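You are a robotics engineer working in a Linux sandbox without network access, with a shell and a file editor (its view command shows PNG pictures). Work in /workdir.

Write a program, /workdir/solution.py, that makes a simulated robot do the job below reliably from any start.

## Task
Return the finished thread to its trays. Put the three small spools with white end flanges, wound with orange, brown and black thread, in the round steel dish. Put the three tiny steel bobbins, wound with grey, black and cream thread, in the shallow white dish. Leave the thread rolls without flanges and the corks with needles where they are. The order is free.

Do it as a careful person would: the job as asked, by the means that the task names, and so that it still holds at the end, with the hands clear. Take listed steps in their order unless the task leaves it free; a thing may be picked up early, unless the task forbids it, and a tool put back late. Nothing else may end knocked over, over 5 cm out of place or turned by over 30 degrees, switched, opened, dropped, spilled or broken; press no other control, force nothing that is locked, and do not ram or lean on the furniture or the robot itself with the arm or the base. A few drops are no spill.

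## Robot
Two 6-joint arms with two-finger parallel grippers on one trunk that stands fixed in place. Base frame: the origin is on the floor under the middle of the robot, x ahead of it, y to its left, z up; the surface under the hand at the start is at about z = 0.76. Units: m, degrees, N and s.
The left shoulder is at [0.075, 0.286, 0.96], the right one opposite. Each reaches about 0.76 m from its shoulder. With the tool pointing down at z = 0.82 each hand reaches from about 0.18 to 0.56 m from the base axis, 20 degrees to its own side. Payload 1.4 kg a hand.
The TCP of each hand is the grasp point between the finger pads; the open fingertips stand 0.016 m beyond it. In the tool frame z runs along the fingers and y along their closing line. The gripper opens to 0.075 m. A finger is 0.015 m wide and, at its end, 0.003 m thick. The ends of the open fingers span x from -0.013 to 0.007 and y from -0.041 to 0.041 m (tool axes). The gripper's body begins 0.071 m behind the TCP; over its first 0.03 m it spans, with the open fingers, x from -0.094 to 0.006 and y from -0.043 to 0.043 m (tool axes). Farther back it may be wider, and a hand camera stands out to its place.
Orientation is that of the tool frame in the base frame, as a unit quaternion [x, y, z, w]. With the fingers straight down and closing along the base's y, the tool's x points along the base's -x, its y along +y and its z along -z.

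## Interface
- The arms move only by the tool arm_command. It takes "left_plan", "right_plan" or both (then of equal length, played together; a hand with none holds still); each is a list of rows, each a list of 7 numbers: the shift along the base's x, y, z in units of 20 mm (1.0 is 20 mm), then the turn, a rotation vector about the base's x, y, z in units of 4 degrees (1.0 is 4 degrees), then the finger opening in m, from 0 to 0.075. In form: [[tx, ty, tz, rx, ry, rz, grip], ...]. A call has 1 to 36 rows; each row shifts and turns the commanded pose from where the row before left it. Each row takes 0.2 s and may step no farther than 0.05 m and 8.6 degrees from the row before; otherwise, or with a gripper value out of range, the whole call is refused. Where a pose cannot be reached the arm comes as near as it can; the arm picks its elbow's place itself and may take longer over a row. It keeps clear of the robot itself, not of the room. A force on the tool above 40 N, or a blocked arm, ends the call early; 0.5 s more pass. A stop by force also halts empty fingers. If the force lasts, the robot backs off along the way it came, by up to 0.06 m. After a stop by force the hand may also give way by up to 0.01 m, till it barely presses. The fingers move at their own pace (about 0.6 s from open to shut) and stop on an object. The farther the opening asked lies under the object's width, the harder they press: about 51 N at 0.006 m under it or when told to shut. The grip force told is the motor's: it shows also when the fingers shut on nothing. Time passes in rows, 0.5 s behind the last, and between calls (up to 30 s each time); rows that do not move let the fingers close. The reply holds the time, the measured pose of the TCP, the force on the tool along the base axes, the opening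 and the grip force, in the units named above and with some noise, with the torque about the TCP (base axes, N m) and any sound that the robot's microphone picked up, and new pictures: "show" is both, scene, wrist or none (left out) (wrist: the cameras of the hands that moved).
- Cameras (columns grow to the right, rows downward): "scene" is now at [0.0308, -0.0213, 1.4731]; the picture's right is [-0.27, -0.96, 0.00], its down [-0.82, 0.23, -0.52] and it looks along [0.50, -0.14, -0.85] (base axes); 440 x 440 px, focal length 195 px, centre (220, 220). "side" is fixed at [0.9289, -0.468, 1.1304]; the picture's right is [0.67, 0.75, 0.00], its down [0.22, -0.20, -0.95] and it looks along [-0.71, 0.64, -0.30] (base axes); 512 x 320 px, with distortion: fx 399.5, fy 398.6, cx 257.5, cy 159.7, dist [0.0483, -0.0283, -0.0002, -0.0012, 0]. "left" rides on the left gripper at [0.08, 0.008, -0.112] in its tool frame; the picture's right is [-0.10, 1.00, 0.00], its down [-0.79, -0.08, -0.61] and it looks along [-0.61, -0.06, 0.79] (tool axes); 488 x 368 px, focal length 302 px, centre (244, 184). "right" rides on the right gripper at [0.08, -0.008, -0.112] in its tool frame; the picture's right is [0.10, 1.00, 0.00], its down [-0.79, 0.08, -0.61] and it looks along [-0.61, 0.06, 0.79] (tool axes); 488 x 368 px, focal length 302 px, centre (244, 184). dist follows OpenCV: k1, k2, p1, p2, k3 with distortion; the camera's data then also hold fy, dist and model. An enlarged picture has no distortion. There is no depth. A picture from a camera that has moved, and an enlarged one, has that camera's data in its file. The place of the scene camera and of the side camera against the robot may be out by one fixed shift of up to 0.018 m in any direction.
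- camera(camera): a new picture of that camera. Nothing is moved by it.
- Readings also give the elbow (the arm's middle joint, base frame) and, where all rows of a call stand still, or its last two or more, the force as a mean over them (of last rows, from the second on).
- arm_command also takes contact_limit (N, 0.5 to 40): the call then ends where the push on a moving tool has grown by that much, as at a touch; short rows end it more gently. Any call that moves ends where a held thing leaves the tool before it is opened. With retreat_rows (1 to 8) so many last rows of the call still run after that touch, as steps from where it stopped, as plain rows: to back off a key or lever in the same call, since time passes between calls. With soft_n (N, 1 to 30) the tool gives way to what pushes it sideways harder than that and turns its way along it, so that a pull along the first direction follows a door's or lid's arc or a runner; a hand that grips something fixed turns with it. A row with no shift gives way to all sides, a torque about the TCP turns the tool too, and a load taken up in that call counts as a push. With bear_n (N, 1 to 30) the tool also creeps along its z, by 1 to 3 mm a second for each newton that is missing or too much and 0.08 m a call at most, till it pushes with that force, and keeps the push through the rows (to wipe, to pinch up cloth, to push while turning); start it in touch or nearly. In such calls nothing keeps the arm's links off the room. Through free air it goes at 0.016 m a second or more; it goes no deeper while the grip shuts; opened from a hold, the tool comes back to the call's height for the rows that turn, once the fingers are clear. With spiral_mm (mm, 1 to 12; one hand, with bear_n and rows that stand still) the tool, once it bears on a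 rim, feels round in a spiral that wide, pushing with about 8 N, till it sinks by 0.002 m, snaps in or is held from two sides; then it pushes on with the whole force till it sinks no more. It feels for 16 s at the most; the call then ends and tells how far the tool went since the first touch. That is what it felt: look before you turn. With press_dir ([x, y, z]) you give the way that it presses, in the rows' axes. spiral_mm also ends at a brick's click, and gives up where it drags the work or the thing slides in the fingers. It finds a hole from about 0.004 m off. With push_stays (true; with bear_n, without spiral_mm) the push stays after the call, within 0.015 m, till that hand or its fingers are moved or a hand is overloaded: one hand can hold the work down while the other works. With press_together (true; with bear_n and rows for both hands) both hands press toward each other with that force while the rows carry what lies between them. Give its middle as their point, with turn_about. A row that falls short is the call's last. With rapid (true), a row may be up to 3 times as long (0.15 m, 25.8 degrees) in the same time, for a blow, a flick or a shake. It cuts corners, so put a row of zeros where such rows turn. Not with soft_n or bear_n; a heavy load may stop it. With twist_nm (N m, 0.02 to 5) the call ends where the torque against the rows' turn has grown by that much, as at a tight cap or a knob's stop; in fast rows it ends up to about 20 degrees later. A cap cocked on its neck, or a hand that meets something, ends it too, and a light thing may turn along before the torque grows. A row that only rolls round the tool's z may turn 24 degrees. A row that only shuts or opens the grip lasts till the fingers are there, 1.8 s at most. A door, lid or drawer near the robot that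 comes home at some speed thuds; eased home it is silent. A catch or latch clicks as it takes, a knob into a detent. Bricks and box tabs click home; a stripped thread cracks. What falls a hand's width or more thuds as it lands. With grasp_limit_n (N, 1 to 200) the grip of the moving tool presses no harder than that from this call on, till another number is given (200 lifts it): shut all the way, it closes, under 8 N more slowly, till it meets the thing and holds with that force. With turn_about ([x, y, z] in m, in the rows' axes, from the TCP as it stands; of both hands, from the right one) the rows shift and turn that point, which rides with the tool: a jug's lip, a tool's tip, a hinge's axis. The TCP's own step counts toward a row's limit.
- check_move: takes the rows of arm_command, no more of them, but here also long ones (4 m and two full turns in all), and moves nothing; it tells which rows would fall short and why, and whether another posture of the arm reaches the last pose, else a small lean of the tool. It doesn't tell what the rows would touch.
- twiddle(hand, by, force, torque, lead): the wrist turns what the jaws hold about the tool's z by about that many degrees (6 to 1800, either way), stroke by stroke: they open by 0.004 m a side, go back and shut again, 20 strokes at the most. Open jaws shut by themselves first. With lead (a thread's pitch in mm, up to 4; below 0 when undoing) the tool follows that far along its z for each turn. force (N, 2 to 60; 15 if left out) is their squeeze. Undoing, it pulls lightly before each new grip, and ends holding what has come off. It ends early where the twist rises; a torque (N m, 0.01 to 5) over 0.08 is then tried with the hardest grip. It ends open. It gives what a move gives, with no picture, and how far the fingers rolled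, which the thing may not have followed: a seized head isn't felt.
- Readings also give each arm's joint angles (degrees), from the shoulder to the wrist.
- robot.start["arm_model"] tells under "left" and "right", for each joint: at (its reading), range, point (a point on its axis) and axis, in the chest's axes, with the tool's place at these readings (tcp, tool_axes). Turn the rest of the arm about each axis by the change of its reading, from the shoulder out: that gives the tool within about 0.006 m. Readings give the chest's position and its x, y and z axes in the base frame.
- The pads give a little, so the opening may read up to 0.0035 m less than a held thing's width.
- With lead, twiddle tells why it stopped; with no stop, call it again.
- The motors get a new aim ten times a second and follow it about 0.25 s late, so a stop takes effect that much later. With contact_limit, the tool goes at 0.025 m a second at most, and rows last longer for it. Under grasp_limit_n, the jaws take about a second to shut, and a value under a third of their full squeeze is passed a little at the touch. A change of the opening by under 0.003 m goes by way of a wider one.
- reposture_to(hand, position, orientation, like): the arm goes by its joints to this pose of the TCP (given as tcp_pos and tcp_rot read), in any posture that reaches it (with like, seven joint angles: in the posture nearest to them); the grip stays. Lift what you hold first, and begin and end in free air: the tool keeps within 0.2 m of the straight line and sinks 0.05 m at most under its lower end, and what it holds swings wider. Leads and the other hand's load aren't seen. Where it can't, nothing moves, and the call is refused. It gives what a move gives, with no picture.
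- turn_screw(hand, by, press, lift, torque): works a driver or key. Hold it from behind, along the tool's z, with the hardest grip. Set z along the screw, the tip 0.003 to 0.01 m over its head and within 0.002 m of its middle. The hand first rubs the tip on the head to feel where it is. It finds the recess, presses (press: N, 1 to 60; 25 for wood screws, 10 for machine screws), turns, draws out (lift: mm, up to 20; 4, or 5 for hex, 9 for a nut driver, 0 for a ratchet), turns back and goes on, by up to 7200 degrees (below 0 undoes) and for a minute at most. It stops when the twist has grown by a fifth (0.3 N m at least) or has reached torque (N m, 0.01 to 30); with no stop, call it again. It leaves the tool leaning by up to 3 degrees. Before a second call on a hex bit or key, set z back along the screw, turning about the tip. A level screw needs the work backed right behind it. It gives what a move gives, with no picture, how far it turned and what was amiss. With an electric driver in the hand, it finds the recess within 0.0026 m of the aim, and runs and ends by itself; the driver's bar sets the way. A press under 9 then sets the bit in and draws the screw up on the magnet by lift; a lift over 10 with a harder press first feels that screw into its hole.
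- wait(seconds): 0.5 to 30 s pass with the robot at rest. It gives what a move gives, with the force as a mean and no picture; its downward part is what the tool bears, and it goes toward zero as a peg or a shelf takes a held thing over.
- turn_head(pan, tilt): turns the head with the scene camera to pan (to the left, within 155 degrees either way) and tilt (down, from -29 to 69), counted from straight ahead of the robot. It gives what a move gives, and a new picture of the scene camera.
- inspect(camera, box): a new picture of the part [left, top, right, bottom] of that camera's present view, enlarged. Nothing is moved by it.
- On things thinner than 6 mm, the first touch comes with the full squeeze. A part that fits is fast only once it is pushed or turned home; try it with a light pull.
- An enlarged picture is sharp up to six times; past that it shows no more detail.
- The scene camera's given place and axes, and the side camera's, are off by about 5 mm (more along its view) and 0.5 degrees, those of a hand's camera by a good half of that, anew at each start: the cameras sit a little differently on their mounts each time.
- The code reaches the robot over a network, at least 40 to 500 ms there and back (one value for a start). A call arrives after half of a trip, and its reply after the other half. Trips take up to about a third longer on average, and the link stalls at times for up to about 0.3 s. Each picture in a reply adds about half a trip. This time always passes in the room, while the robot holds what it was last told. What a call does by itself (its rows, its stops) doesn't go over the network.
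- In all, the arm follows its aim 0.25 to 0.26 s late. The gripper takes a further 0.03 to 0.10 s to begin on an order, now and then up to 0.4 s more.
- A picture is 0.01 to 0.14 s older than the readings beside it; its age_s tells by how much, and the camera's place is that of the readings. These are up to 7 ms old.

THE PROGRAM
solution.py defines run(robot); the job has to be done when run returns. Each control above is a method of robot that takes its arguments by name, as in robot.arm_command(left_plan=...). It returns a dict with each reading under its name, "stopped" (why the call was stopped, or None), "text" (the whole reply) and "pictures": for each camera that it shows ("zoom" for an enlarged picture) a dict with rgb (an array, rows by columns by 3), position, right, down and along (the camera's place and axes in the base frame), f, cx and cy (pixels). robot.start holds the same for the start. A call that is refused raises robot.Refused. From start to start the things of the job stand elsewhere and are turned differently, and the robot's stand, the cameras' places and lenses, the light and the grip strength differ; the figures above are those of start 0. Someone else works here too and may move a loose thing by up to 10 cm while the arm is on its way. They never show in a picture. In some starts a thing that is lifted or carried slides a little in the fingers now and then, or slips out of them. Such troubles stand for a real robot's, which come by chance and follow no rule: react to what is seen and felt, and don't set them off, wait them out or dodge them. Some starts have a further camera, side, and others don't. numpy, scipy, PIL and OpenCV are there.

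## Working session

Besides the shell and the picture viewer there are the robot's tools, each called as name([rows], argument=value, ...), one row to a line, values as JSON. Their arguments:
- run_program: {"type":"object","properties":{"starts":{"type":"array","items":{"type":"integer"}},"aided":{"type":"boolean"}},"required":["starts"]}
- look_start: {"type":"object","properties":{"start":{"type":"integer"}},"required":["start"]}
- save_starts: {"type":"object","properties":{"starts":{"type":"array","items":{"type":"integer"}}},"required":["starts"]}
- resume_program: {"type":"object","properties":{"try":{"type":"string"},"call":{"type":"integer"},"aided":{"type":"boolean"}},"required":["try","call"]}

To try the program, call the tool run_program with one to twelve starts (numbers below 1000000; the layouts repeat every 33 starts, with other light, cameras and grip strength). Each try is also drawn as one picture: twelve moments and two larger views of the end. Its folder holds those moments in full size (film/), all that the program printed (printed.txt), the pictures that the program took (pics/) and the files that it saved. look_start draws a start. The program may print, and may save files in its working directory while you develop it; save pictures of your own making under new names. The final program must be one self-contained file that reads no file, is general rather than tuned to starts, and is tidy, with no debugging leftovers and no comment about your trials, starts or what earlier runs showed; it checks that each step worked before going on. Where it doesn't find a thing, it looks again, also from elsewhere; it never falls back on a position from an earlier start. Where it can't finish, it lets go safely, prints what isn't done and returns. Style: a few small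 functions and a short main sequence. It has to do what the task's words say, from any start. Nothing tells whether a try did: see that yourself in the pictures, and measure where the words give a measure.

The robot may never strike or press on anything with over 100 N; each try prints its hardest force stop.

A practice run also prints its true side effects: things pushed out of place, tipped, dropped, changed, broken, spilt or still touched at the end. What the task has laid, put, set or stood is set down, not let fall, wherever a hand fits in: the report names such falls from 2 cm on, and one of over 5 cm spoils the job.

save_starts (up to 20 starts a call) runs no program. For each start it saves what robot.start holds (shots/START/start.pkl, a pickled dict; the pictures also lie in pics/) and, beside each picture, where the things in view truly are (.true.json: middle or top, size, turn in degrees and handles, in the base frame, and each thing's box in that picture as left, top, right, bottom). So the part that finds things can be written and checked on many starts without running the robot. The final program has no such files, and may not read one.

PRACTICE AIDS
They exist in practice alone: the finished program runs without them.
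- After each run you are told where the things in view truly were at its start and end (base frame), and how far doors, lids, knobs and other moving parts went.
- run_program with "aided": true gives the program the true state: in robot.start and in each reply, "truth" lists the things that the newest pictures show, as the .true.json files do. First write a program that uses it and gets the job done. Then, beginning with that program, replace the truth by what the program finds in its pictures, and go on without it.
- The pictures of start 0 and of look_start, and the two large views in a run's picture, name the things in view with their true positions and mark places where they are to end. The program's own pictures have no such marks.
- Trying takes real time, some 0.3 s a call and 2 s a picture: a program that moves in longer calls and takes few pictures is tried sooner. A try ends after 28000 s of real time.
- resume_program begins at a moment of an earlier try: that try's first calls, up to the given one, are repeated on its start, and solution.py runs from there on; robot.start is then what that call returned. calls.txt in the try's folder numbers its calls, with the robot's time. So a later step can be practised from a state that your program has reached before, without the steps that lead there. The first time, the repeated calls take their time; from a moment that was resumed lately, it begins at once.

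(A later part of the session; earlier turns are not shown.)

```bash
cd /workdir && sed -n 760,1045p core.py; cat core.py harness.py > solution.py; cp core.py core_v15.py; cat tr.sh
```

```text
# ---------------------------------------------------------------- moving

class Hand:
    """An arm and its gripper. Poses are true ones: the readings, corrected by what the hand's camera saw."""

    def __init__(self, robot, side):
        self.robot, self.side, self.reading = robot, side, robot.start
        self.shoulder = np.r_[robot.start["arm_model"][side]["point"][0][:2], 0] + robot.start["chest position"]
        self.offset, self.skew = self.usual = np.zeros(3), Rotation.identity()
        self.opening, self.load, self.sticky, self.anchored = self.width, None, False, False
        self.mount = self.find_mount(View.of(robot.start["pictures"][side]))

    @property
    def width(self):
        return min(self.reading[f"{self.side}_gripper_width"], 0.075)

    @property
    def tool(self):
        rotation = self.skew * Rotation.from_quat(self.reading[f"{self.side}_tcp_rot"])
        return frame(rotation.as_matrix(), self.offset + self.reading[f"{self.side}_tcp_pos"])

    @property
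    def pose(self):
        return np.r_[self.tool[:3, 3], Rotation.from_matrix(self.tool[:3, :3] @ DOWN).as_euler("ZXY")]

    def find_mount(self, view):
        """Where the camera sits on the tool, from where it sees the fingers."""
        view = view.moved(np.linalg.inv(self.tool))
        edge = segments(subdivided(FINGER_EDGE + [0, self.width / 2, 0], 0.002))
        edges = np.r_[edge, edge * [1, -1, 1]]
        shift, _ = best_of(lambda x: view.agreement(edges + x[:, None]), [0.003] * 3, 1500)
        return frame(position=-shift) @ view.pose

    def stretch(self, pose):
        """How much farther elbow and wrist let the arm stretch at a pose, the wrist's roll and the arm's direction."""
        tool = self.skew.inv().as_matrix() @ attitude(pose)
        wrist = pose[..., :3] - self.offset + tool @ WRIST - self.shoulder
        outward = unit(wrist * [1, 1, 0])
        aside = np.cross(UP, outward)
        hinge = unit(np.cross(aside, tool[..., 2]))
        link = np.cross(hinge, aside)
        arm = wrist - 0.074 * link - 0.02 * outward
        bend = np.arcsin(unit(arm)[..., 2]) - np.arcsin(dot(link, outward))
        slack = 0.516 * np.cos(np.maximum(bend - 0.14, 0.2)) - norm(arm)
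        return slack, np.arccos(dot(hinge, tool[..., 0]).clip(-1, 1)), outward

    def strain(self, pose):
        """The cost of a pose that takes the arm to its limits or its camera too low."""
        slack, roll, _ = self.stretch(pose)
        camera_height = attitude(pose)[..., 2, :] @ self.mount[:3, 3]
        return (beyond(0.035, slack, 0.025) + beyond(0.01, slack, 0.003) + beyond(roll, 1.83, 0.05)
                + beyond(np.abs(pose[..., 3]), 2.6, 0.05) + beyond(0.062, camera_height, 0.014))

    def reachable(self, path):
        """The path, drawn in where it would overstretch the arm; further in the midst of a turn."""
        slack, _, outward = self.stretch(path)
        turning = np.abs(path[:, 3] - path[[0, -1], 3:4]).min(axis=0).clip(0, 1)
        return path + np.minimum(slack - 0.025 * turning, 0)[:, None] * outward @ np.eye(3, 6)

    def command(self, rows, **options):
        plan = {f"{self.side}_plan": [[*map(float, row), float(self.opening)] for row in rows]}
        self.reading = self.robot.arm_command(**plan, grasp_limit_n=8, **options)
        if self.load and self.width < 0.003:
            self.load, self.sticky = None, False
            raise Trouble("the fingers are empty")
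        if self.reading["stopped"]:
            raise Trouble(f"the {self.side} arm was stopped: {self.reading['stopped']}")

    def grip(self, opening):
        self.opening = opening
        self.command(np.zeros((3, 6)))

    def let_go(self):
        """Open, draw back and feel that the fingers are empty. A load that clung before is wiped off on the table."""
        load, self.load = self.load, None
        self.grip(min(self.width + 0.009, 0.075))
        if self.sticky:
            self.wipe()
        self.shift(raised(backed(self.pose, 0.045), 0.012), tries=1)
        self.grip(0)
        self.sticky = self.width > 0.005
        if self.sticky:
            self.load = load
            raise Trouble(f"the {load.kind.name} clings to a finger")

    def wipe(self):
        pressed, stroke = raised(self.pose, -0.012), 0.024 * unit(self.tool[:2, 1]) @ np.eye(2, 6)
        self.opening = min(self.width + 0.025, 0.075)
        self.move(pressed, pressed + stroke, pressed - stroke, raised(pressed, 0.012), step=0.008)

    def move(self, *goals, step=0.03):
        """Go through the goals, and end with a fading wiggle that frees the joints from their friction."""
        scale = np.repeat([1, 0.3], 3)
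        path = subdivided(np.array([self.pose, *goals]) * scale, step) / scale
        path[1:] = self.reachable(path)[1:]
        turns = Rotation.from_matrix(attitude(path[1:]) @ np.swapaxes(attitude(path[:-1]), 1, 2))
        outward = self.stretch(path[-1])[2]
        wiggle = np.outer(np.diff([0, 0, 1.1, -1.1, 0.85, -0.7, 0.55, -0.4, 0]), WIGGLE @ [outward, np.cross(UP, outward), UP])
        rows = np.r_[np.c_[np.diff(path[:, :3], axis=0), turns.as_rotvec(degrees=True)], wiggle] / np.repeat([0.02, 4], 3)
        for first in range(0, len(rows), 36):
            self.command(rows[first:first + 36])

    def shift(self, goal, tolerance=0.002, tries=2):
        """Go slowly to the goal without turning; tells what is still missing."""
        for _ in range(tries):
            if norm((goal - self.pose)[:3]) > tolerance:
                self.move(np.r_[goal[:3], self.pose[3:]], step=0.008)
        return (goal - self.pose)[:3]

    def lower(self, goal):
        """Go down to the goal in short steps; back up at once if something holds the hand."""
        start = self.pose
        for point in (*subdivided(np.array([start, np.r_[goal[:3], start[3:]]]), 0.019)[1:], goal):
            missing = self.shift(point, tries=1)
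            if norm(missing) > 0.008:
                self.shift(start - np.pad(missing, (0, 3)), tries=1)
                raise Trouble("something is in the fingers' way")

    def travel(self, room, goal):
        """Rise as far as needed to clear what is on the way, then go over the goal."""
        body = np.concatenate([gripper(max(self.width, self.opening)), *self.held()])
        path = np.linspace(self.pose, goal, 25)
        path[:, 2] = max(goal[2], self.pose[2])
        while room.clearance(carried(self.reachable(path), body)).min() < 0.025 and path[0, 2] < TABLE + 0.14:
            path = raised(path, 0.005)
        self.shift(path[0], 0.008)
        self.move(path[-1])
        if norm((self.pose - path[-1])[:3]) > 0.04:
            raise Trouble(f"the {self.side} arm does not get there")

    def held(self):
        return [self.load.surface(0.005)] if self.load else []

    def park(self):
        """Go up and aside, out of the head's view, and keep only the correction that the map gave."""
        (self.offset, self.skew), self.anchored = self.usual, False
        rest = np.array([0.33, np.copysign(0.37, self.shoulder[1]), TABLE + 0.13, 0, 0, 0])
        if self.pose[2] < TABLE + 0.075:
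            self.shift(backed(self.pose, 0.03), tries=1)
        if norm((self.pose - rest)[:3]) > 0.04:
            self.move(np.r_[self.pose[:2], max(self.pose[2], rest[2]), self.pose[3:]], rest)
        if norm((self.pose - rest)[:3]) > 0.04:
            self.reading = self.robot.reposture_to(hand=self.side, position=raised(rest, 0.02)[:3].tolist(), orientation=[0, 1, 0, 0])

    def correct(self, tool):
        """Take this for the tool's true frame, unless the readings cannot be that far out."""
        offset = self.offset + (tool - self.tool)[:3, 3]
        skew = Rotation.from_matrix(tool[:3, :3] @ self.tool[:3, :3].T) * self.skew
        if norm(offset) > 0.036 or skew.magnitude() > np.radians(12):
            raise Trouble("the hand's camera does not know this place")
        self.offset, self.skew = offset, skew

    def look(self):
        """A new picture, with the camera's place in tool axes."""
        self.command(np.zeros((1, 6)), show="wrist")
        view = replace(View.of(self.reading["pictures"][self.side]), pose=self.mount)
        return replace(view, clear=view.uncovered([*gripper_parts(self.width)[:3], *self.held()], 7))

    def locate(self, scene, view):
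        """Correct the hand's pose by where a view lies in the map, if it is clearly found there."""
        located = scene.located(view.moved(self.tool))
        if scene.likeness(located) > FAMILIAR:
            with suppress(Trouble):
                self.correct(located.pose @ np.linalg.inv(self.mount))
                self.anchored, self.usual = True, (self.offset, self.skew)

    def align(self, thing, view):
        """Make sure that the thing is where the head saw it, and correct the hand's pose by its outline."""
        freedom, least = (0.007, 0.006, 0.05), thing.kind.likeness
        if thing.kind in HOME:
            freedom = (0.003, 0.0005, 0) if self.anchored else (0.006, 0.003, 0)
            least += 0.2 * (thing.score < LIKELY)
        views = [view.shrunk(scale).moved(self.tool) for scale in thing.kind.scales]
        seen = fitted(thing, views, *freedom, 1600, carried(self.pose, WRIST)[0])
        if seen.score < least:
            raise Trouble(f"the {thing.kind.name} is not where it was")
        self.correct(twist([*np.cross(seen.axis, thing.axis), *thing.centre]) @ frame(position=-seen.centre) @ self.tool)

    def aim_at(self, scene, thing):
        view = self.look()
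        if thing.kind not in HOME.values():
            self.locate(scene, view)
        if thing.kind != BARE_TABLE:
            self.align(thing, view)


# ---------------------------------------------------------------- the job

def pick_up(hand, scene, room, grasp):
    reel, near = grasp.thing, backed(grasp.pose, 0.03)
    hand.opening = grasp.opening
    hand.travel(room, raised(near, 0.04))
    for height in (0.04, 0.01):
        hand.move(raised(near, height))
        hand.aim_at(scene, reel)
    hand.shift(backed(grasp.pose, 2 * reel.extent(UP) + 0.002), 0.0015)
    hand.aim_at(scene, reel)
    hand.shift(backed(grasp.pose, 2 * reel.extent(UP) + 0.001), 0.002)
    hand.lower(grasp.pose)
    hand.load = in_hand(reel, hand.pose)
    hand.grip(0)
    sizes = np.array([2 * reel.kind.radius, reel.kind.length, 2 * hand.load.extent(CLOSING)])
    if np.abs(sizes - hand.width).min() > 0.005:
        hand.let_go()
        raise Trouble(f"the fingers did not close on the {reel.kind.name}")


def put_down(hand, scene, room, release):
    hand.travel(room, raised(release.pose, 0.045))
    for height in (0.045, 0.03):
        hand.move(raised(release.pose, height), step=0.015)
        hand.aim_at(scene, release.thing)
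    for height in (0.025, 0):
        hand.shift(raised(release.pose, height), tries=1)
    hand.shift(np.r_[hand.pose[:2], release.pose[2:]], 0.008, tries=1)
    if norm((hand.pose - release.pose)[:3]) > 0.016:
        raise Trouble(f"the {hand.load.kind.name} does not get down")
    hand.let_go()


def look_around(head, hands, history):
    """Survey the table; from further outlooks while a reel is missing and none is clearly seen to fetch."""
    def promise(scene):
        reel = choose_reel(scene, history)
        return reel.score if reel else not scene.shortfall()

    for hand in hands:
        hand.park()
    delivered = {kind: sum(plan.thing.kind == dish for plan in history) for kind, dish in HOME.items()}
    scenes, all_delivered = [], min(delivered.values()) >= COUNT
    for outlook in OUTLOOKS:
        with suppress(Trouble):
            scenes.append(scene := head.survey(*outlook, delivered))
            if any(hand.load for hand in hands) or promise(scene) > LIKELY or all_delivered and not scene.shortfall():
                return scene
    if not scenes:
        raise Trouble("the dishes are not in sight")
    return max(scenes, key=promise)


def carry_one(hands, scene, history):
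    """Put down the reel that a hand still holds, or else fetch the next one. Tells whether there was one."""
    hand, origin = max(hands, key=lambda hand: bool(hand.load)), None
    reel = None if hand.load else choose_reel(scene, history)
    room = scene.room(reel)
    if reel:
        (hand, grasp), origin = choose_grasp(hands, scene, room, reel, history), reel.centre
        history.append(grasp)
        pick_up(hand, scene, room, grasp)
    if not hand.load:
        return False
    release = choose_release(hand, scene, room, hand.load, origin)
    put_down(hand, scene, room, release)
    history.append(release)
    return True


def stand_clear(hand, scene):
    """Leave what the hand still holds on the bare table, and take the hand away."""
    with suppress(Trouble, hand.robot.Refused):
        if hand.load:
            room = scene.room()
            put_down(hand, scene, room, plan_release(hand, scene, room, hand.load, room.bare_spot()))
    with suppress(Trouble, hand.robot.Refused):
        hand.park()


def run(robot):
    head, hands = Head(robot), [Hand(robot, side) for side in ("left", "right")]
    scene, history = None, []
    for _ in range(ROUNDS):
        try:
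            scene = look_around(head, hands, history)
            if not carry_one(hands, scene, history):
                break
        except (Trouble, robot.Refused) as trouble:
            print(f"Looking again: {trouble}")
    for hand in hands:
        stand_clear(hand, scene)
    shortfall = scene.shortfall() if scene else "the dishes were not found"
    print(f"Not done: {shortfall}" if shortfall else "Done: all spools and bobbins are in their dishes")
for r in "$@"; do echo == $r; grep -v "shift z13[0-9] \[0. 0. 0" runs/$r/dev.txt | grep -v SCENE | grep -B${B:-3} TROUBLE | cut -c1-${W:-200}; done
```

run_program(starts=[40749,249788,77390,981622,816786,150728,693746,114064,187396,836053])

```text
start 40749: the program ran to its end; ended at 690 s after 266 calls; force stops 0; side effects: none; picture: runs/021_start40749/film.png
truly, at the start (base frame, m): thread spool middle [0.382, -0.003, 0.777], turned -96.0 degrees; bobbin dish middle [0.455, 0.13, 0.781], turned -90.0 degrees; thread spool middle [0.526, 0.002, 0.777], turned -94.0 degrees; thread spool middle [0.461, -0.003, 0.777], turned -96.0 degrees; bobbin middle [0.527, -0.106, 0.77], turned -86.0 degrees; button dish middle [0.59, 0.11, 0.772], turned -90.0 degrees; bobbin middle [0.491, -0.104, 0.77], turned -75.0 degrees; bobbin middle [0.451, -0.062, 0.766], turned -109.0 degrees; sewing needle middle [0.346, -0.111, 0.787], turned 56.0 degrees; sewing needle middle [0.341, -0.102, 0.785], turned 57.0 degrees; sewing needle middle [0.344, -0.116, 0.781], turned 56.0 degrees; sewing needle middle [0.339, -0.121, 0.779], turned 57.0 degrees; sewing needle middle [0.345, -0.108, 0.78], turned 56.0 degrees; printed needle cork middle [0.295, -0.111, 0.775], turned 64.0 degrees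; sewing needle middle [0.339, -0.112, 0.774], turned 57.0 degrees; sewing needle middle [0.344, -0.098, 0.777], turned 57.0 degrees
truly, at the end (base frame, m): thread spool middle [0.461, 0.167, 0.791], turned -99.0 degrees; bobbin dish middle [0.455, 0.13, 0.781], turned -90.0 degrees; thread spool middle [0.479, 0.104, 0.791], turned -141.0 degrees; thread spool middle [0.418, 0.13, 0.791], turned -158.0 degrees; bobbin middle [0.568, 0.093, 0.774], turned -77.0 degrees; button dish middle [0.589, 0.106, 0.772], turned -92.0 degrees; bobbin middle [0.605, 0.125, 0.779], turned 23.0 degrees; bobbin middle [0.606, 0.09, 0.774], turned -146.0 degrees; zip pull middle [0.323, -0.341, 0.765], turned to -0.0 degrees (shut 0.0, open 165.0); zip slider middle [0.312, -0.341, 0.762], slid to -0.0 (shut 0.0, open 0.312); zip tape middle [0.309, -0.342, 0.762], turned to 0.0 degrees (shut 0.0, open 100.0); bag lining middle [0.384, 0.416, 0.775], its own corners [[0.277, 0.535, 0.774], [0.282, 0.303, 0.774], [0.475, 0.302, 0.776], [0.47, 0.535, 0.776]], 100% lying open; zip tape middle [0.369, -0.344, 0.761], turned to 0.0 degrees (shut 0.0, open 100.0); zip tape middle [0.354, -0.311, 0.763], turned to -0.0 degrees (shut 0.0, open 100.0); felt-covered pressing board middle [0.38, 0.42, 0.767], turned -90.0 degrees; zip tape middle [0.286, -0.309, 0.764], turned to 0.0 degrees (shut 0.0, open 100.0)
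truly, parts that move: zip pull turns from 0 (shut) to 165 (open) degrees: -0 at the start, -0 to -0 on the way, -0 at the end; zip slider slides from 0 (shut) to 312 (open) mm: -0 at the start, -0 to -0 on the way, -0 at the end; zip tape turns from 0 (shut) to 100 (open) degrees: 0 at the start, 0 to 0 on the way, 0 at the end; zip tape turns from 0 (shut) to 100 (open) degrees: 0 at the start, 0 to 0 on the way, 0 at the end; zip tape turns from 0 (shut) to 100 (open) degrees: -0 at the start, -0 to -0 on the way, -0 at the end; zip tape turns from 0 (shut) to 100 (open) degrees: 0 at the start, 0 to 0 on the way, 0 at the end; zip tape turns from 0 (shut) to 100 (open) degrees: 0 at the start, 0 to 0.8 on the way, 0.8 at the end; zip tape turns from 0 (shut) to 100 (open) degrees: 0 at the start, 0 to 0 on the way, 0 at the end
Done: all spools and bobbins are in their dishes

start 249788: the program ran to its end; ended at 696 s after 304 calls; force stops 0; side effects: none; picture: runs/021_start249788/film.png
truly, at the start (base frame, m): thread spool middle [0.382, -0.003, 0.777], turned -96.0 degrees; bobbin dish middle [0.455, 0.13, 0.781], turned -90.0 degrees; thread spool middle [0.526, 0.002, 0.777], turned -94.0 degrees; thread spool middle [0.461, -0.003, 0.777], turned -96.0 degrees; bobbin middle [0.527, -0.106, 0.77], turned -86.0 degrees; button dish middle [0.59, 0.11, 0.772], turned -90.0 degrees; bobbin middle [0.491, -0.104, 0.77], turned -75.0 degrees; bobbin middle [0.451, -0.064, 0.766], turned -164.0 degrees; sewing needle middle [0.346, -0.111, 0.787], turned 56.0 degrees; sewing needle middle [0.341, -0.102, 0.785], turned 57.0 degrees; sewing needle middle [0.344, -0.116, 0.781], turned 56.0 degrees; sewing needle middle [0.339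, -0.121, 0.779], turned 57.0 degrees; sewing needle middle [0.345, -0.108, 0.78], turned 56.0 degrees; printed needle cork middle [0.295, -0.111, 0.775], turned 64.0 degrees; sewing needle middle [0.344, -0.098, 0.777], turned 57.0 degrees; sewing needle middle [0.339, -0.112, 0.774], turned 57.0 degrees
truly, at the end (base frame, m): thread spool middle [0.428, 0.104, 0.791], turned -136.0 degrees; bobbin dish middle [0.455, 0.13, 0.781], turned -90.0 degrees; thread spool middle [0.465, 0.162, 0.791], turned -166.0 degrees; thread spool middle [0.483, 0.107, 0.791], turned -7.0 degrees; bobbin middle [0.57, 0.107, 0.774], turned -121.0 degrees; button dish middle [0.589, 0.106, 0.772], turned -94.0 degrees; bobbin middle [0.58, 0.13, 0.775], turned 179.0 degrees; bobbin middle [0.601, 0.087, 0.774], turned 159.0 degrees; bag lining middle [0.384, 0.416, 0.775], its own corners [[0.277, 0.535, 0.774], [0.282, 0.303, 0.774], [0.475, 0.302, 0.776], [0.47, 0.535, 0.776]], 100% lying open; zip pull middle [0.323, -0.341, 0.765], turned to -0.0 degrees (shut 0.0, open 165.0); felt-covered pressing board middle [0.38, 0.42, 0.767], turned -90.0 degrees; zip slider middle [0.312, -0.341, 0.762], slid to -0.0 (shut 0.0, open 0.312); zip tape middle [0.309, -0.342, 0.762], turned to 0.0 degrees (shut 0.0, open 100.0); zip tape middle [0.369, -0.344, 0.761], turned to 0.0 degrees (shut 0.0, open 100.0); zip tape middle [0.354, -0.311, 0.763], turned to -0.0 degrees (shut 0.0, open 100.0); zip tape middle [0.286, -0.309, 0.764], turned to 0.0 degrees (shut 0.0, open 100.0)
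truly, parts that move: zip pull turns from 0 (shut) to 165 (open) degrees: -0 at the start, -0 to -0 on the way, -0 at the end; zip slider slides from 0 (shut) to 312 (open) mm: -0 at the start, -0 to -0 on the way, -0 at the end; zip tape turns from 0 (shut) to 100 (open) degrees: 0 at the start, 0 to 0 on the way, 0 at the end; zip tape turns from 0 (shut) to 100 (open) degrees: 0 at the start, 0 to 0 on the way, 0 at the end; zip tape turns from 0 (shut) to 100 (open) degrees: -0 at the start, -0 to -0 on the way, -0 at the end; zip tape turns from 0 (shut) to 100 (open) degrees: 0 at the start, 0 to 0 on the way, 0 at the end; zip tape turns from 0 (shut) to 100 (open) degrees: 0 at the start, 0 to 0 on the way, 0 at the end; zip tape turns from 0 (shut) to 100 (open) degrees: -0 at the start, -0 to -0 on the way, -0 at the end
Looking again: the right arm does not get there
Done: all spools and bobbins are in their dishes

start 77390: the program ran to its end; ended at 659 s after 278 calls; force stops 0; side effects: none; picture: runs/021_start77390/film.png
truly, at the start (base frame, m): thread spool middle [0.382, -0.003, 0.777], turned -96.0 degrees; bobbin dish middle [0.455, 0.13, 0.781], turned -90.0 degrees; thread spool middle [0.526, 0.002, 0.777], turned -94.0 degrees; thread spool middle [0.461, -0.003, 0.777], turned -96.0 degrees; bobbin middle [0.527, -0.106, 0.77], turned -86.0 degrees; button dish middle [0.59, 0.11, 0.772], turned -90.0 degrees; bobbin middle [0.491, -0.104, 0.77], turned -75.0 degrees; bobbin middle [0.432, -0.082, 0.766], turned -139.0 degrees; sewing needle middle [0.346, -0.111, 0.787], turned 56.0 degrees; sewing needle middle [0.341, -0.102, 0.785], turned 57.0 degrees; sewing needle middle [0.344, -0.116, 0.781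], turned 56.0 degrees; sewing needle middle [0.345, -0.108, 0.78], turned 56.0 degrees; sewing needle middle [0.339, -0.121, 0.779], turned 57.0 degrees; printed needle cork middle [0.295, -0.111, 0.775], turned 64.0 degrees; sewing needle middle [0.344, -0.098, 0.777], turned 57.0 degrees; sewing needle middle [0.339, -0.112, 0.774], turned 57.0 degrees
truly, at the end (base frame, m): thread spool middle [0.421, 0.151, 0.791], turned -27.0 degrees; bobbin dish middle [0.455, 0.13, 0.781], turned -90.0 degrees; thread spool middle [0.487, 0.136, 0.791], turned -81.0 degrees; thread spool middle [0.439, 0.105, 0.791], turned 156.0 degrees; bobbin middle [0.6, 0.096, 0.778], turned 142.0 degrees; button dish middle [0.589, 0.11, 0.772], turned -87.0 degrees; bobbin middle [0.577, 0.124, 0.778], turned -112.0 degrees; bobbin middle [0.578, 0.101, 0.774], turned -127.0 degrees; zip pull middle [0.323, -0.341, 0.765], turned to -0.0 degrees (shut 0.0, open 165.0); zip slider middle [0.312, -0.341, 0.762], slid to -0.0 (shut 0.0, open 0.312); zip tape middle [0.309, -0.342, 0.762], turned to 0.0 degrees (shut 0.0, open 100.0); zip tape middle [0.369, -0.344, 0.761], turned to 0.0 degrees (shut 0.0, open 100.0); zip tape middle [0.354, -0.311, 0.763], turned to -0.0 degrees (shut 0.0, open 100.0); bag lining middle [0.384, 0.416, 0.775], its own corners [[0.277, 0.535, 0.774], [0.282, 0.303, 0.774], [0.475, 0.302, 0.776], [0.47, 0.535, 0.776]], 100% lying open; zip tape middle [0.286, -0.309, 0.764], turned to 0.0 degrees (shut 0.0, open 100.0); felt-covered pressing board middle [0.38, 0.42, 0.767], turned -90.0 degrees
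truly, parts that move: zip pull turns from 0 (shut) to 165 (open) degrees: -0 at the start, -0 to -0 on the way, -0 at the end; zip slider slides from 0 (shut) to 312 (open) mm: -0 at the start, -0 to -0 on the way, -0 at the end; zip tape turns from 0 (shut) to 100 (open) degrees: 0 at the start, 0 to 0 on the way, 0 at the end; zip tape turns from 0 (shut) to 100 (open) degrees: 0 at the start, 0 to 0 on the way, 0 at the end; zip tape turns from 0 (shut) to 100 (open) degrees: -0 at the start, -0 to -0 on the way, -0 at the end; zip tape turns from 0 (shut) to 100 (open) degrees: 0 at the start, 0 to 0 on the way, 0 at the end; zip tape turns from 0 (shut) to 100 (open) degrees: 0 at the start, 0 to 0 on the way, 0 at the end; zip tape turns from 0 (shut) to 100 (open) degrees: -0 at the start, -0 to -0 on the way, -0 at the end
Done: all spools and bobbins are in their dishes

start 981622: the program ran to its end; ended at 639 s after 278 calls; force stops 0; side effects: none; picture: runs/021_start981622/film.png
truly, at the start (base frame, m): thread spool middle [0.332, -0.053, 0.777], turned -96.0 degrees; bobbin dish middle [0.405, 0.08, 0.781], turned -90.0 degrees; thread spool middle [0.476, -0.048, 0.777], turned -94.0 degrees; thread spool middle [0.411, -0.053, 0.777], turned -96.0 degrees; bobbin middle [0.477, -0.156, 0.77], turned -86.0 degrees; button dish middle [0.547, 0.071, 0.772], turned -90.0 degrees; bobbin middle [0.441, -0.154, 0.77], turned -75.0 degrees; bobbin middle [0.406, -0.097, 0.766], turned -100.0 degrees; sewing needle middle [0.296, -0.161, 0.787], turned 56.0 degrees; sewing needle middle [0.294, -0.166, 0.781], turned 56.0 degrees; sewing needle middle [0.291, -0.152, 0.785], turned 57.0 degrees; sewing needle middle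 [0.289, -0.171, 0.779], turned 57.0 degrees; sewing needle middle [0.295, -0.158, 0.78], turned 56.0 degrees; sewing needle middle [0.289, -0.162, 0.774], turned 57.0 degrees; sewing needle middle [0.294, -0.148, 0.777], turned 57.0 degrees; zip tape middle [0.345, -0.227, 0.762], turned to 0.6 degrees (shut 0.0, open 100.0)
truly, at the end (base frame, m): thread spool middle [0.38, 0.045, 0.791], turned -125.0 degrees; bobbin dish middle [0.405, 0.08, 0.781], turned -90.0 degrees; thread spool middle [0.385, 0.107, 0.791], turned -152.0 degrees; thread spool middle [0.437, 0.063, 0.791], turned 133.0 degrees; bobbin middle [0.546, 0.088, 0.779], turned -93.0 degrees; button dish middle [0.547, 0.071, 0.772], turned -90.0 degrees; bobbin middle [0.541, 0.063, 0.778], turned -72.0 degrees; bobbin middle [0.566, 0.057, 0.774], turned 161.0 degrees; bag lining middle [0.334, 0.366, 0.775], its own corners [[0.227, 0.485, 0.774], [0.232, 0.253, 0.774], [0.425, 0.252, 0.776], [0.42, 0.485, 0.776]], 100% lying open; felt-covered pressing board middle [0.33, 0.37, 0.767], turned -90.0 degrees; zip tape middle [0.304, -0.361, 0.763], turned to -0.0 degrees (shut 0.0, open 100.0); zip tape middle [0.319, -0.394, 0.761], turned to 0.0 degrees (shut 0.0, open 100.0); zip tape middle [0.301, -0.339, 0.762], turned to 0.0 degrees (shut 0.0, open 100.0); fine metal zip middle [0.367, -0.361, 0.764], turned -90.0 degrees; zip pull middle [0.273, -0.391, 0.765], turned to -0.0 degrees (shut 0.0, open 165.0); zip tape middle [0.362, -0.343, 0.762], turned to -0.0 degrees (shut 0.0, open 100.0)
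truly, parts that move: zip tape turns from 0 (shut) to 100 (open) degrees: 0.6 at the start, -0.2 to 0.6 on the way, -0.2 at the end; zip tape turns from 0 (shut) to 100 (open) degrees: -0 at the start, -0 to -0 on the way, -0 at the end; zip tape turns from 0 (shut) to 100 (open) degrees: 0 at the start, 0 to 0 on the way, 0 at the end; zip tape turns from 0 (shut) to 100 (open) degrees: 0 at the start, 0 to 0 on the way, 0 at the end; zip tape turns from 0 (shut) to 100 (open) degrees: -0 at the start, -0 to -0 on the way, -0 at the end; zip tape turns from 0 (shut) to 100 (open) degrees: -0 at the start, -0 to -0 on the way, -0 at the end; zip tape turns from 0 (shut) to 100 (open) degrees: -0.5 at the start, -0.5 to -0.5 on the way, -0.5 at the end; zip tape turns from 0 (shut) to 100 (open) degrees: 0.1 at the start, 0.1 to 0.1 on the way, 0.1 at the end
Done: all spools and bobbins are in their dishes

start 816786: the program ran to its end; ended at 629 s after 265 calls; force stops 0; side effects: none; picture: runs/021_start816786/film.png
truly, at the start (base frame, m): thread spool middle [0.282, 0.047, 0.777], turned -96.0 degrees; bobbin dish middle [0.355, 0.18, 0.781], turned -90.0 degrees; thread spool middle [0.426, 0.052, 0.777], turned -94.0 degrees; thread spool middle [0.361, 0.047, 0.777], turned -96.0 degrees; bobbin middle [0.427, -0.056, 0.77], turned -86.0 degrees; button dish middle [0.49, 0.16, 0.772], turned -90.0 degrees; bobbin middle [0.391, -0.054, 0.77], turned -75.0 degrees; bobbin middle [0.317, -0.036, 0.766], turned 160.0 degrees; sewing needle middle [0.246, -0.061, 0.787], turned 56.0 degrees; sewing needle middle [0.242, -0.052, 0.785], turned 57.0 degrees; sewing needle middle [0.244, -0.066, 0.781], turned 56.0 degrees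; sewing needle middle [0.245, -0.058, 0.78], turned 56.0 degrees; sewing needle middle [0.239, -0.071, 0.779], turned 57.0 degrees; sewing needle middle [0.244, -0.048, 0.777], turned 57.0 degrees; sewing needle middle [0.24, -0.062, 0.774], turned 57.0 degrees; sewing needle middle [0.243, -0.053, 0.772], turned 57.0 degrees
truly, at the end (base frame, m): thread spool middle [0.331, 0.211, 0.791], turned 130.0 degrees; bobbin dish middle [0.355, 0.18, 0.781], turned -90.0 degrees; thread spool middle [0.333, 0.156, 0.791], turned -33.0 degrees; thread spool middle [0.384, 0.197, 0.791], turned -180.0 degrees; bobbin middle [0.504, 0.176, 0.778], turned 69.0 degrees; button dish middle [0.49, 0.16, 0.772], turned -90.0 degrees; bobbin middle [0.471, 0.167, 0.778], turned -64.0 degrees; bobbin middle [0.484, 0.14, 0.774], turned 144.0 degrees; zip tape middle [0.329, -0.301, 0.762], turned to -0.0 degrees (shut 0.0, open 100.0); two-way coil zip middle [0.387, -0.31, 0.764], turned -90.0 degrees; zip tape middle [0.269, -0.294, 0.761], turned to 0.0 degrees (shut 0.0, open 100.0); stiff leather panel middle [0.37, -0.465, 0.761], turned -92.0 degrees; fine metal zip middle [0.317, -0.261, 0.764], turned -90.0 degrees; zip pull middle [0.378, -0.269, 0.768], turned to -0.0 degrees (shut 0.0, open 165.0); zip tape middle [0.378, -0.271, 0.765], turned to -0.1 degrees (shut 0.0, open 100.0); bag lining middle [0.284, 0.466, 0.775], its own corners [[0.177, 0.585, 0.774], [0.182, 0.353, 0.774], [0.375, 0.352, 0.776], [0.37, 0.585, 0.776]], 100% lying open
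truly, parts that move: zip tape turns from 0 (shut) to 100 (open) degrees: -0 at the start, -0 to -0 on the way, -0 at the end; zip tape turns from 0 (shut) to 100 (open) degrees: 0 at the start, 0 to 0 on the way, 0 at the end; zip pull turns from 0 (shut) to 165 (open) degrees: -0 at the start, -0 to -0 on the way, -0 at the end; zip tape turns from 0 (shut) to 100 (open) degrees: -0.1 at the start, -0.1 to -0.1 on the way, -0.1 at the end; zip tape turns from 0 (shut) to 100 (open) degrees: -0 at the start, -0.5 to -0 on the way, -0.5 at the end; zip slider slides from 0 (shut) to 176 (open) mm: 0 at the start, 0 to 0 on the way, 0 at the end; zip tape turns from 0 (shut) to 100 (open) degrees: 0.8 at the start, 0.8 to 0.8 on the way, 0.8 at the end; zip tape turns from 0 (shut) to 100 (open) degrees: -0.2 at the start, -0.2 to -0.2 on the way, -0.2 at the end
Done: all spools and bobbins are in their dishes

start 150728: the program ran to its end; ended at 696 s after 319 calls; force stops 0; side effects: none; picture: runs/021_start150728/film.png
truly, at the start (base frame, m): thread spool middle [0.332, -0.003, 0.777], turned -96.0 degrees; bobbin dish middle [0.405, 0.13, 0.781], turned -90.0 degrees; thread spool middle [0.476, 0.002, 0.777], turned -94.0 degrees; thread spool middle [0.411, -0.003, 0.777], turned -96.0 degrees; bobbin middle [0.477, -0.106, 0.77], turned -86.0 degrees; button dish middle [0.54, 0.11, 0.772], turned -90.0 degrees; bobbin middle [0.441, -0.104, 0.77], turned -75.0 degrees; bobbin middle [0.366, -0.084, 0.766], turned -24.0 degrees; sewing needle middle [0.296, -0.111, 0.787], turned 56.0 degrees; sewing needle middle [0.291, -0.102, 0.785], turned 57.0 degrees; sewing needle middle [0.294, -0.116, 0.781], turned 56.0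 degrees; sewing needle middle [0.295, -0.108, 0.78], turned 56.0 degrees; sewing needle middle [0.289, -0.121, 0.779], turned 57.0 degrees; sewing needle middle [0.294, -0.098, 0.777], turned 57.0 degrees; sewing needle middle [0.289, -0.112, 0.774], turned 57.0 degrees; sewing needle middle [0.293, -0.103, 0.772], turned 57.0 degrees
truly, at the end (base frame, m): thread spool middle [0.385, 0.099, 0.791], turned -122.0 degrees; bobbin dish middle [0.405, 0.13, 0.781], turned -90.0 degrees; thread spool middle [0.385, 0.163, 0.791], turned 143.0 degrees; thread spool middle [0.43, 0.127, 0.791], turned 133.0 degrees; bobbin middle [0.531, 0.132, 0.779], turned 103.0 degrees; button dish middle [0.54, 0.11, 0.772], turned -90.0 degrees; bobbin middle [0.531, 0.099, 0.779], turned -76.0 degrees; bobbin middle [0.564, 0.109, 0.774], turned 51.0 degrees; bag lining middle [0.334, 0.416, 0.775], its own corners [[0.227, 0.535, 0.774], [0.232, 0.303, 0.774], [0.425, 0.302, 0.776], [0.42, 0.535, 0.776]], 100% lying open; felt-covered pressing board middle [0.33, 0.42, 0.767], turned -90.0 degrees; zip tape middle [0.319, -0.344, 0.761], turned to 0.0 degrees (shut 0.0, open 100.0); zip tape middle [0.379, -0.352, 0.762], turned to -0.0 degrees (shut 0.0, open 100.0); fine metal zip middle [0.367, -0.311, 0.764], turned -90.0 degrees; zip tape middle [0.304, -0.311, 0.763], turned to -0.0 degrees (shut 0.0, open 100.0); zip pull middle [0.273, -0.341, 0.765], turned to -0.0 degrees (shut 0.0, open 165.0); zip tape middle [0.362, -0.293, 0.762], turned to -0.0 degrees (shut 0.0, open 100.0)
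truly, parts that move: zip tape turns from 0 (shut) to 100 (open) degrees: 0 at the start, 0 to 0 on the way, 0 at the end; zip tape turns from 0 (shut) to 100 (open) degrees: -0 at the start, -0 to -0 on the way, -0 at the end; zip tape turns from 0 (shut) to 100 (open) degrees: -0 at the start, -0 to -0 on the way, -0 at the end; zip tape turns from 0 (shut) to 100 (open) degrees: 0 at the start, 0 to 0 on the way, 0 at the end; zip tape turns from 0 (shut) to 100 (open) degrees: -0 at the start, -0 to -0 on the way, -0 at the end; zip pull turns from 0 (shut) to 165 (open) degrees: -0 at the start, -0 to -0 on the way, -0 at the end; zip slider slides from 0 (shut) to 312 (open) mm: -0 at the start, -0 to -0 on the way, -0 at the end; zip tape turns from 0 (shut) to 100 (open) degrees: 0 at the start, 0 to 0 on the way, 0 at the end
Done: all spools and bobbins are in their dishes

start 693746: the program ran to its end; ended at 624 s after 267 calls; force stops 0; side effects: none; picture: runs/021_start693746/film.png
truly, at the start (base frame, m): thread spool middle [0.332, 0.047, 0.777], turned -96.0 degrees; bobbin dish middle [0.405, 0.18, 0.781], turned -90.0 degrees; thread spool middle [0.476, 0.052, 0.777], turned -94.0 degrees; thread spool middle [0.411, 0.047, 0.777], turned -96.0 degrees; bobbin middle [0.477, -0.056, 0.77], turned -86.0 degrees; button dish middle [0.54, 0.16, 0.772], turned -90.0 degrees; bobbin middle [0.441, -0.054, 0.77], turned -75.0 degrees; bobbin middle [0.409, -0.006, 0.766], turned 3.0 degrees; sewing needle middle [0.296, -0.061, 0.787], turned 56.0 degrees; sewing needle middle [0.292, -0.052, 0.785], turned 57.0 degrees; sewing needle middle [0.294, -0.066, 0.781], turned 56.0 degrees; sewing needle middle [0.295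, -0.058, 0.78], turned 56.0 degrees; sewing needle middle [0.289, -0.071, 0.779], turned 57.0 degrees; printed needle cork middle [0.245, -0.061, 0.775], turned 64.0 degrees; sewing needle middle [0.294, -0.048, 0.777], turned 57.0 degrees; sewing needle middle [0.289, -0.062, 0.774], turned 57.0 degrees
truly, at the end (base frame, m): thread spool middle [0.38, 0.2, 0.791], turned -30.0 degrees; bobbin dish middle [0.405, 0.18, 0.781], turned -90.0 degrees; thread spool middle [0.403, 0.148, 0.791], turned 100.0 degrees; thread spool middle [0.431, 0.192, 0.791], turned -119.0 degrees; bobbin middle [0.515, 0.165, 0.778], turned -12.0 degrees; button dish middle [0.539, 0.16, 0.772], turned -88.0 degrees; bobbin middle [0.516, 0.181, 0.778], turned 101.0 degrees; bobbin middle [0.544, 0.178, 0.774], turned 123.0 degrees; zip tape middle [0.319, -0.294, 0.761], turned to 0.0 degrees (shut 0.0, open 100.0); bag lining middle [0.334, 0.466, 0.775], its own corners [[0.227, 0.585, 0.774], [0.232, 0.353, 0.774], [0.425, 0.352, 0.776], [0.42, 0.585, 0.776]], 100% lying open; zip tape middle [0.379, -0.302, 0.762], turned to -0.0 degrees (shut 0.0, open 100.0); zip pull middle [0.273, -0.291, 0.765], turned to -0.0 degrees (shut 0.0, open 165.0); felt-covered pressing board middle [0.33, 0.47, 0.767], turned -90.0 degrees; fine metal zip middle [0.367, -0.261, 0.764], turned -90.0 degrees; zip tape middle [0.304, -0.261, 0.763], turned to -0.0 degrees (shut 0.0, open 100.0); zip tape middle [0.259, -0.292, 0.762], turned to 0.0 degrees (shut 0.0, open 100.0)
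truly, parts that move: zip tape turns from 0 (shut) to 100 (open) degrees: 0 at the start, 0 to 0 on the way, 0 at the end; zip tape turns from 0 (shut) to 100 (open) degrees: -0 at the start, -0 to -0 on the way, -0 at the end; zip pull turns from 0 (shut) to 165 (open) degrees: -0 at the start, -0 to -0 on the way, -0 at the end; zip slider slides from 0 (shut) to 312 (open) mm: -0 at the start, -0 to -0 on the way, -0 at the end; zip tape turns from 0 (shut) to 100 (open) degrees: 0 at the start, 0 to 0 on the way, 0 at the end; zip tape turns from 0 (shut) to 100 (open) degrees: 0 at the start, -0.2 to 0 on the way, -0.2 at the end; zip tape turns from 0 (shut) to 100 (open) degrees: -0 at the start, -0 to -0 on the way, -0 at the end; zip tape turns from 0 (shut) to 100 (open) degrees: -0.2 at the start, -0.2 to -0.2 on the way, -0.2 at the end
Done: all spools and bobbins are in their dishes

start 114064: the program ran to its end; ended at 604 s after 276 calls; force stops 0; side effects: none; picture: runs/021_start114064/film.png
truly, at the start (base frame, m): thread spool middle [0.382, -0.003, 0.777], turned -96.0 degrees; bobbin dish middle [0.455, 0.13, 0.781], turned -90.0 degrees; thread spool middle [0.526, 0.002, 0.777], turned -94.0 degrees; thread spool middle [0.461, -0.003, 0.777], turned -96.0 degrees; bobbin middle [0.527, -0.106, 0.77], turned -86.0 degrees; button dish middle [0.59, 0.11, 0.772], turned -90.0 degrees; bobbin middle [0.491, -0.104, 0.77], turned -75.0 degrees; bobbin middle [0.446, -0.107, 0.766], turned 154.0 degrees; sewing needle middle [0.346, -0.111, 0.787], turned 56.0 degrees; sewing needle middle [0.341, -0.102, 0.785], turned 57.0 degrees; sewing needle middle [0.344, -0.116, 0.781], turned 56.0 degrees; sewing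 needle middle [0.339, -0.121, 0.779], turned 57.0 degrees; sewing needle middle [0.345, -0.108, 0.78], turned 56.0 degrees; printed needle cork middle [0.295, -0.111, 0.775], turned 64.0 degrees; sewing needle middle [0.344, -0.098, 0.777], turned 57.0 degrees; sewing needle middle [0.339, -0.112, 0.774], turned 57.0 degrees
truly, at the end (base frame, m): thread spool middle [0.435, 0.112, 0.791], turned -140.0 degrees; bobbin dish middle [0.455, 0.13, 0.781], turned -90.0 degrees; thread spool middle [0.446, 0.165, 0.791], turned -166.0 degrees; thread spool middle [0.485, 0.129, 0.791], turned 125.0 degrees; bobbin middle [0.612, 0.103, 0.779], turned -143.0 degrees; button dish middle [0.59, 0.109, 0.772], turned -91.0 degrees; bobbin middle [0.569, 0.086, 0.778], turned -166.0 degrees; bobbin middle [0.572, 0.117, 0.774], turned 162.0 degrees; zip pull middle [0.323, -0.341, 0.765], turned to -0.0 degrees (shut 0.0, open 165.0); zip slider middle [0.312, -0.341, 0.762], slid to -0.0 (shut 0.0, open 0.312); zip tape middle [0.309, -0.342, 0.762], turned to 0.0 degrees (shut 0.0, open 100.0); zip tape middle [0.369, -0.344, 0.761], turned to 0.0 degrees (shut 0.0, open 100.0); zip tape middle [0.354, -0.311, 0.763], turned to -0.0 degrees (shut 0.0, open 100.0); bag lining middle [0.384, 0.416, 0.775], its own corners [[0.277, 0.535, 0.774], [0.282, 0.303, 0.774], [0.475, 0.302, 0.776], [0.47, 0.535, 0.776]], 100% lying open; zip tape middle [0.286, -0.309, 0.764], turned to 0.0 degrees (shut 0.0, open 100.0); felt-covered pressing board middle [0.38, 0.42, 0.767], turned -90.0 degrees
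truly, parts that move: zip pull turns from 0 (shut) to 165 (open) degrees: -0 at the start, -0 to -0 on the way, -0 at the end; zip slider slides from 0 (shut) to 312 (open) mm: -0 at the start, -0 to -0 on the way, -0 at the end; zip tape turns from 0 (shut) to 100 (open) degrees: 0 at the start, 0 to 0 on the way, 0 at the end; zip tape turns from 0 (shut) to 100 (open) degrees: 0 at the start, 0 to 0 on the way, 0 at the end; zip tape turns from 0 (shut) to 100 (open) degrees: -0 at the start, -0 to -0 on the way, -0 at the end; zip tape turns from 0 (shut) to 100 (open) degrees: 0 at the start, 0 to 0 on the way, 0 at the end; zip tape turns from 0 (shut) to 100 (open) degrees: 0 at the start, 0 to 0 on the way, 0 at the end; zip tape turns from 0 (shut) to 100 (open) degrees: -0 at the start, -0 to -0 on the way, -0 at the end
Done: all spools and bobbins are in their dishes

start 187396: the program ran to its end; ended at 612 s after 271 calls; force stops 0; side effects: none; picture: runs/021_start187396/film.png
truly, at the start (base frame, m): thread spool middle [0.382, -0.003, 0.777], turned -96.0 degrees; bobbin dish middle [0.455, 0.13, 0.781], turned -90.0 degrees; thread spool middle [0.526, 0.002, 0.777], turned -94.0 degrees; thread spool middle [0.461, -0.003, 0.777], turned -96.0 degrees; bobbin middle [0.527, -0.106, 0.77], turned -86.0 degrees; button dish middle [0.59, 0.11, 0.772], turned -90.0 degrees; bobbin middle [0.491, -0.104, 0.77], turned -75.0 degrees; bobbin middle [0.423, -0.087, 0.766], turned -14.0 degrees; printed needle cork middle [0.295, -0.111, 0.775], turned 64.0 degrees; linen thread roll middle [0.303, -0.062, 0.777], turned -102.0 degrees; sewing needle middle [0.342, -0.102, 0.785], turned 57.0 degrees; sewing needle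 middle [0.346, -0.111, 0.787], turned 56.0 degrees; sewing needle middle [0.344, -0.116, 0.781], turned 56.0 degrees; sewing needle middle [0.339, -0.121, 0.779], turned 57.0 degrees; sewing needle middle [0.345, -0.108, 0.78], turned 56.0 degrees; sewing needle middle [0.344, -0.098, 0.777], turned 57.0 degrees
truly, at the end (base frame, m): thread spool middle [0.434, 0.157, 0.791], turned -53.0 degrees; bobbin dish middle [0.455, 0.13, 0.781], turned -90.0 degrees; thread spool middle [0.486, 0.142, 0.791], turned -76.0 degrees; thread spool middle [0.437, 0.104, 0.791], turned -104.0 degrees; bobbin middle [0.606, 0.097, 0.779], turned -37.0 degrees; button dish middle [0.589, 0.109, 0.772], turned -90.0 degrees; bobbin middle [0.594, 0.121, 0.779], turned -87.0 degrees; bobbin middle [0.579, 0.105, 0.774], turned 1.0 degrees; zip pull middle [0.323, -0.341, 0.765], turned to -0.0 degrees (shut 0.0, open 165.0); zip slider middle [0.312, -0.341, 0.762], slid to -0.0 (shut 0.0, open 0.312); zip tape middle [0.309, -0.341, 0.762], turned to 0.0 degrees (shut 0.0, open 100.0); bag lining middle [0.384, 0.416, 0.775], its own corners [[0.277, 0.535, 0.774], [0.282, 0.303, 0.774], [0.475, 0.302, 0.776], [0.47, 0.535, 0.776]], 100% lying open; zip tape middle [0.369, -0.344, 0.761], turned to 0.0 degrees (shut 0.0, open 100.0); zip tape middle [0.354, -0.311, 0.763], turned to -0.0 degrees (shut 0.0, open 100.0); zip tape middle [0.286, -0.309, 0.764], turned to 0.0 degrees (shut 0.0, open 100.0); felt-covered pressing board middle [0.38, 0.42, 0.767], turned -90.0 degrees
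truly, parts that move: zip pull turns from 0 (shut) to 165 (open) degrees: -0 at the start, -0 to -0 on the way, -0 at the end; zip slider slides from 0 (shut) to 312 (open) mm: -0 at the start, -0 to -0 on the way, -0 at the end; zip tape turns from 0 (shut) to 100 (open) degrees: 0 at the start, 0 to 0 on the way, 0 at the end; zip tape turns from 0 (shut) to 100 (open) degrees: 0 at the start, 0 to 0 on the way, 0 at the end; zip tape turns from 0 (shut) to 100 (open) degrees: -0 at the start, -0 to -0 on the way, -0 at the end; zip tape turns from 0 (shut) to 100 (open) degrees: 0 at the start, 0 to 0 on the way, 0 at the end; zip tape turns from 0 (shut) to 100 (open) degrees: 0 at the start, -0.5 to 0 on the way, -0.2 at the end; zip tape turns from 0 (shut) to 100 (open) degrees: 0 at the start, 0 to 0 on the way, 0 at the end
Done: all spools and bobbins are in their dishes

start 836053: the program ran to its end; ended at 674 s after 292 calls; force stops 0; side effects: none; picture: runs/021_start836053/film.png
truly, at the start (base frame, m): thread spool middle [0.382, -0.003, 0.777], turned -96.0 degrees; bobbin dish middle [0.455, 0.13, 0.781], turned -90.0 degrees; thread spool middle [0.526, 0.002, 0.777], turned -94.0 degrees; thread spool middle [0.461, -0.003, 0.777], turned -96.0 degrees; bobbin middle [0.527, -0.106, 0.77], turned -86.0 degrees; button dish middle [0.59, 0.11, 0.772], turned -90.0 degrees; bobbin middle [0.491, -0.104, 0.77], turned -75.0 degrees; bobbin middle [0.413, -0.099, 0.766], turned -136.0 degrees; sewing needle middle [0.346, -0.111, 0.787], turned 56.0 degrees; sewing needle middle [0.341, -0.102, 0.785], turned 57.0 degrees; sewing needle middle [0.344, -0.116, 0.781], turned 56.0 degrees; sewing needle middle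 [0.339, -0.121, 0.779], turned 57.0 degrees; printed needle cork middle [0.295, -0.111, 0.775], turned 64.0 degrees; sewing needle middle [0.345, -0.108, 0.78], turned 56.0 degrees; sewing needle middle [0.339, -0.112, 0.774], turned 57.0 degrees; sewing needle middle [0.344, -0.098, 0.777], turned 57.0 degrees
truly, at the end (base frame, m): thread spool middle [0.439, 0.12, 0.791], turned 40.0 degrees; bobbin dish middle [0.455, 0.13, 0.781], turned -90.0 degrees; thread spool middle [0.443, 0.172, 0.798], turned 101.0 degrees; thread spool middle [0.482, 0.15, 0.791], turned 122.0 degrees; bobbin middle [0.596, 0.126, 0.774], turned -130.0 degrees; button dish middle [0.59, 0.11, 0.772], turned -90.0 degrees; bobbin middle [0.585, 0.092, 0.779], turned -48.0 degrees; bobbin middle [0.565, 0.11, 0.774], turned -150.0 degrees; zip pull middle [0.323, -0.341, 0.765], turned to -0.0 degrees (shut 0.0, open 165.0); zip slider middle [0.312, -0.341, 0.762], slid to -0.0 (shut 0.0, open 0.312); zip tape middle [0.309, -0.342, 0.762], turned to 0.0 degrees (shut 0.0, open 100.0); zip tape middle [0.369, -0.344, 0.761], turned to 0.0 degrees (shut 0.0, open 100.0); zip tape middle [0.354, -0.311, 0.763], turned to -0.0 degrees (shut 0.0, open 100.0); zip tape middle [0.286, -0.309, 0.764], turned to 0.0 degrees (shut 0.0, open 100.0); bag lining middle [0.384, 0.416, 0.775], its own corners [[0.277, 0.535, 0.774], [0.282, 0.303, 0.774], [0.475, 0.302, 0.776], [0.47, 0.535, 0.776]], 100% lying open; zip tape middle [0.351, -0.289, 0.762], turned to 0.0 degrees (shut 0.0, open 100.0)
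truly, parts that move: zip pull turns from 0 (shut) to 165 (open) degrees: -0 at the start, -0 to -0 on the way, -0 at the end; zip slider slides from 0 (shut) to 312 (open) mm: -0 at the start, -0 to -0 on the way, -0 at the end; zip tape turns from 0 (shut) to 100 (open) degrees: 0 at the start, 0 to 0 on the way, 0 at the end; zip tape turns from 0 (shut) to 100 (open) degrees: 0 at the start, 0 to 0 on the way, 0 at the end; zip tape turns from 0 (shut) to 100 (open) degrees: -0 at the start, -0 to -0 on the way, -0 at the end; zip tape turns from 0 (shut) to 100 (open) degrees: 0 at the start, 0 to 0 on the way, 0 at the end; zip tape turns from 0 (shut) to 100 (open) degrees: 0 at the start, -0.5 to 0 on the way, -0.2 at the end; zip tape turns from 0 (shut) to 100 (open) degrees: 0 at the start, 0 to 0 on the way, 0 at the end
Done: all spools and bobbins are in their dishes
```

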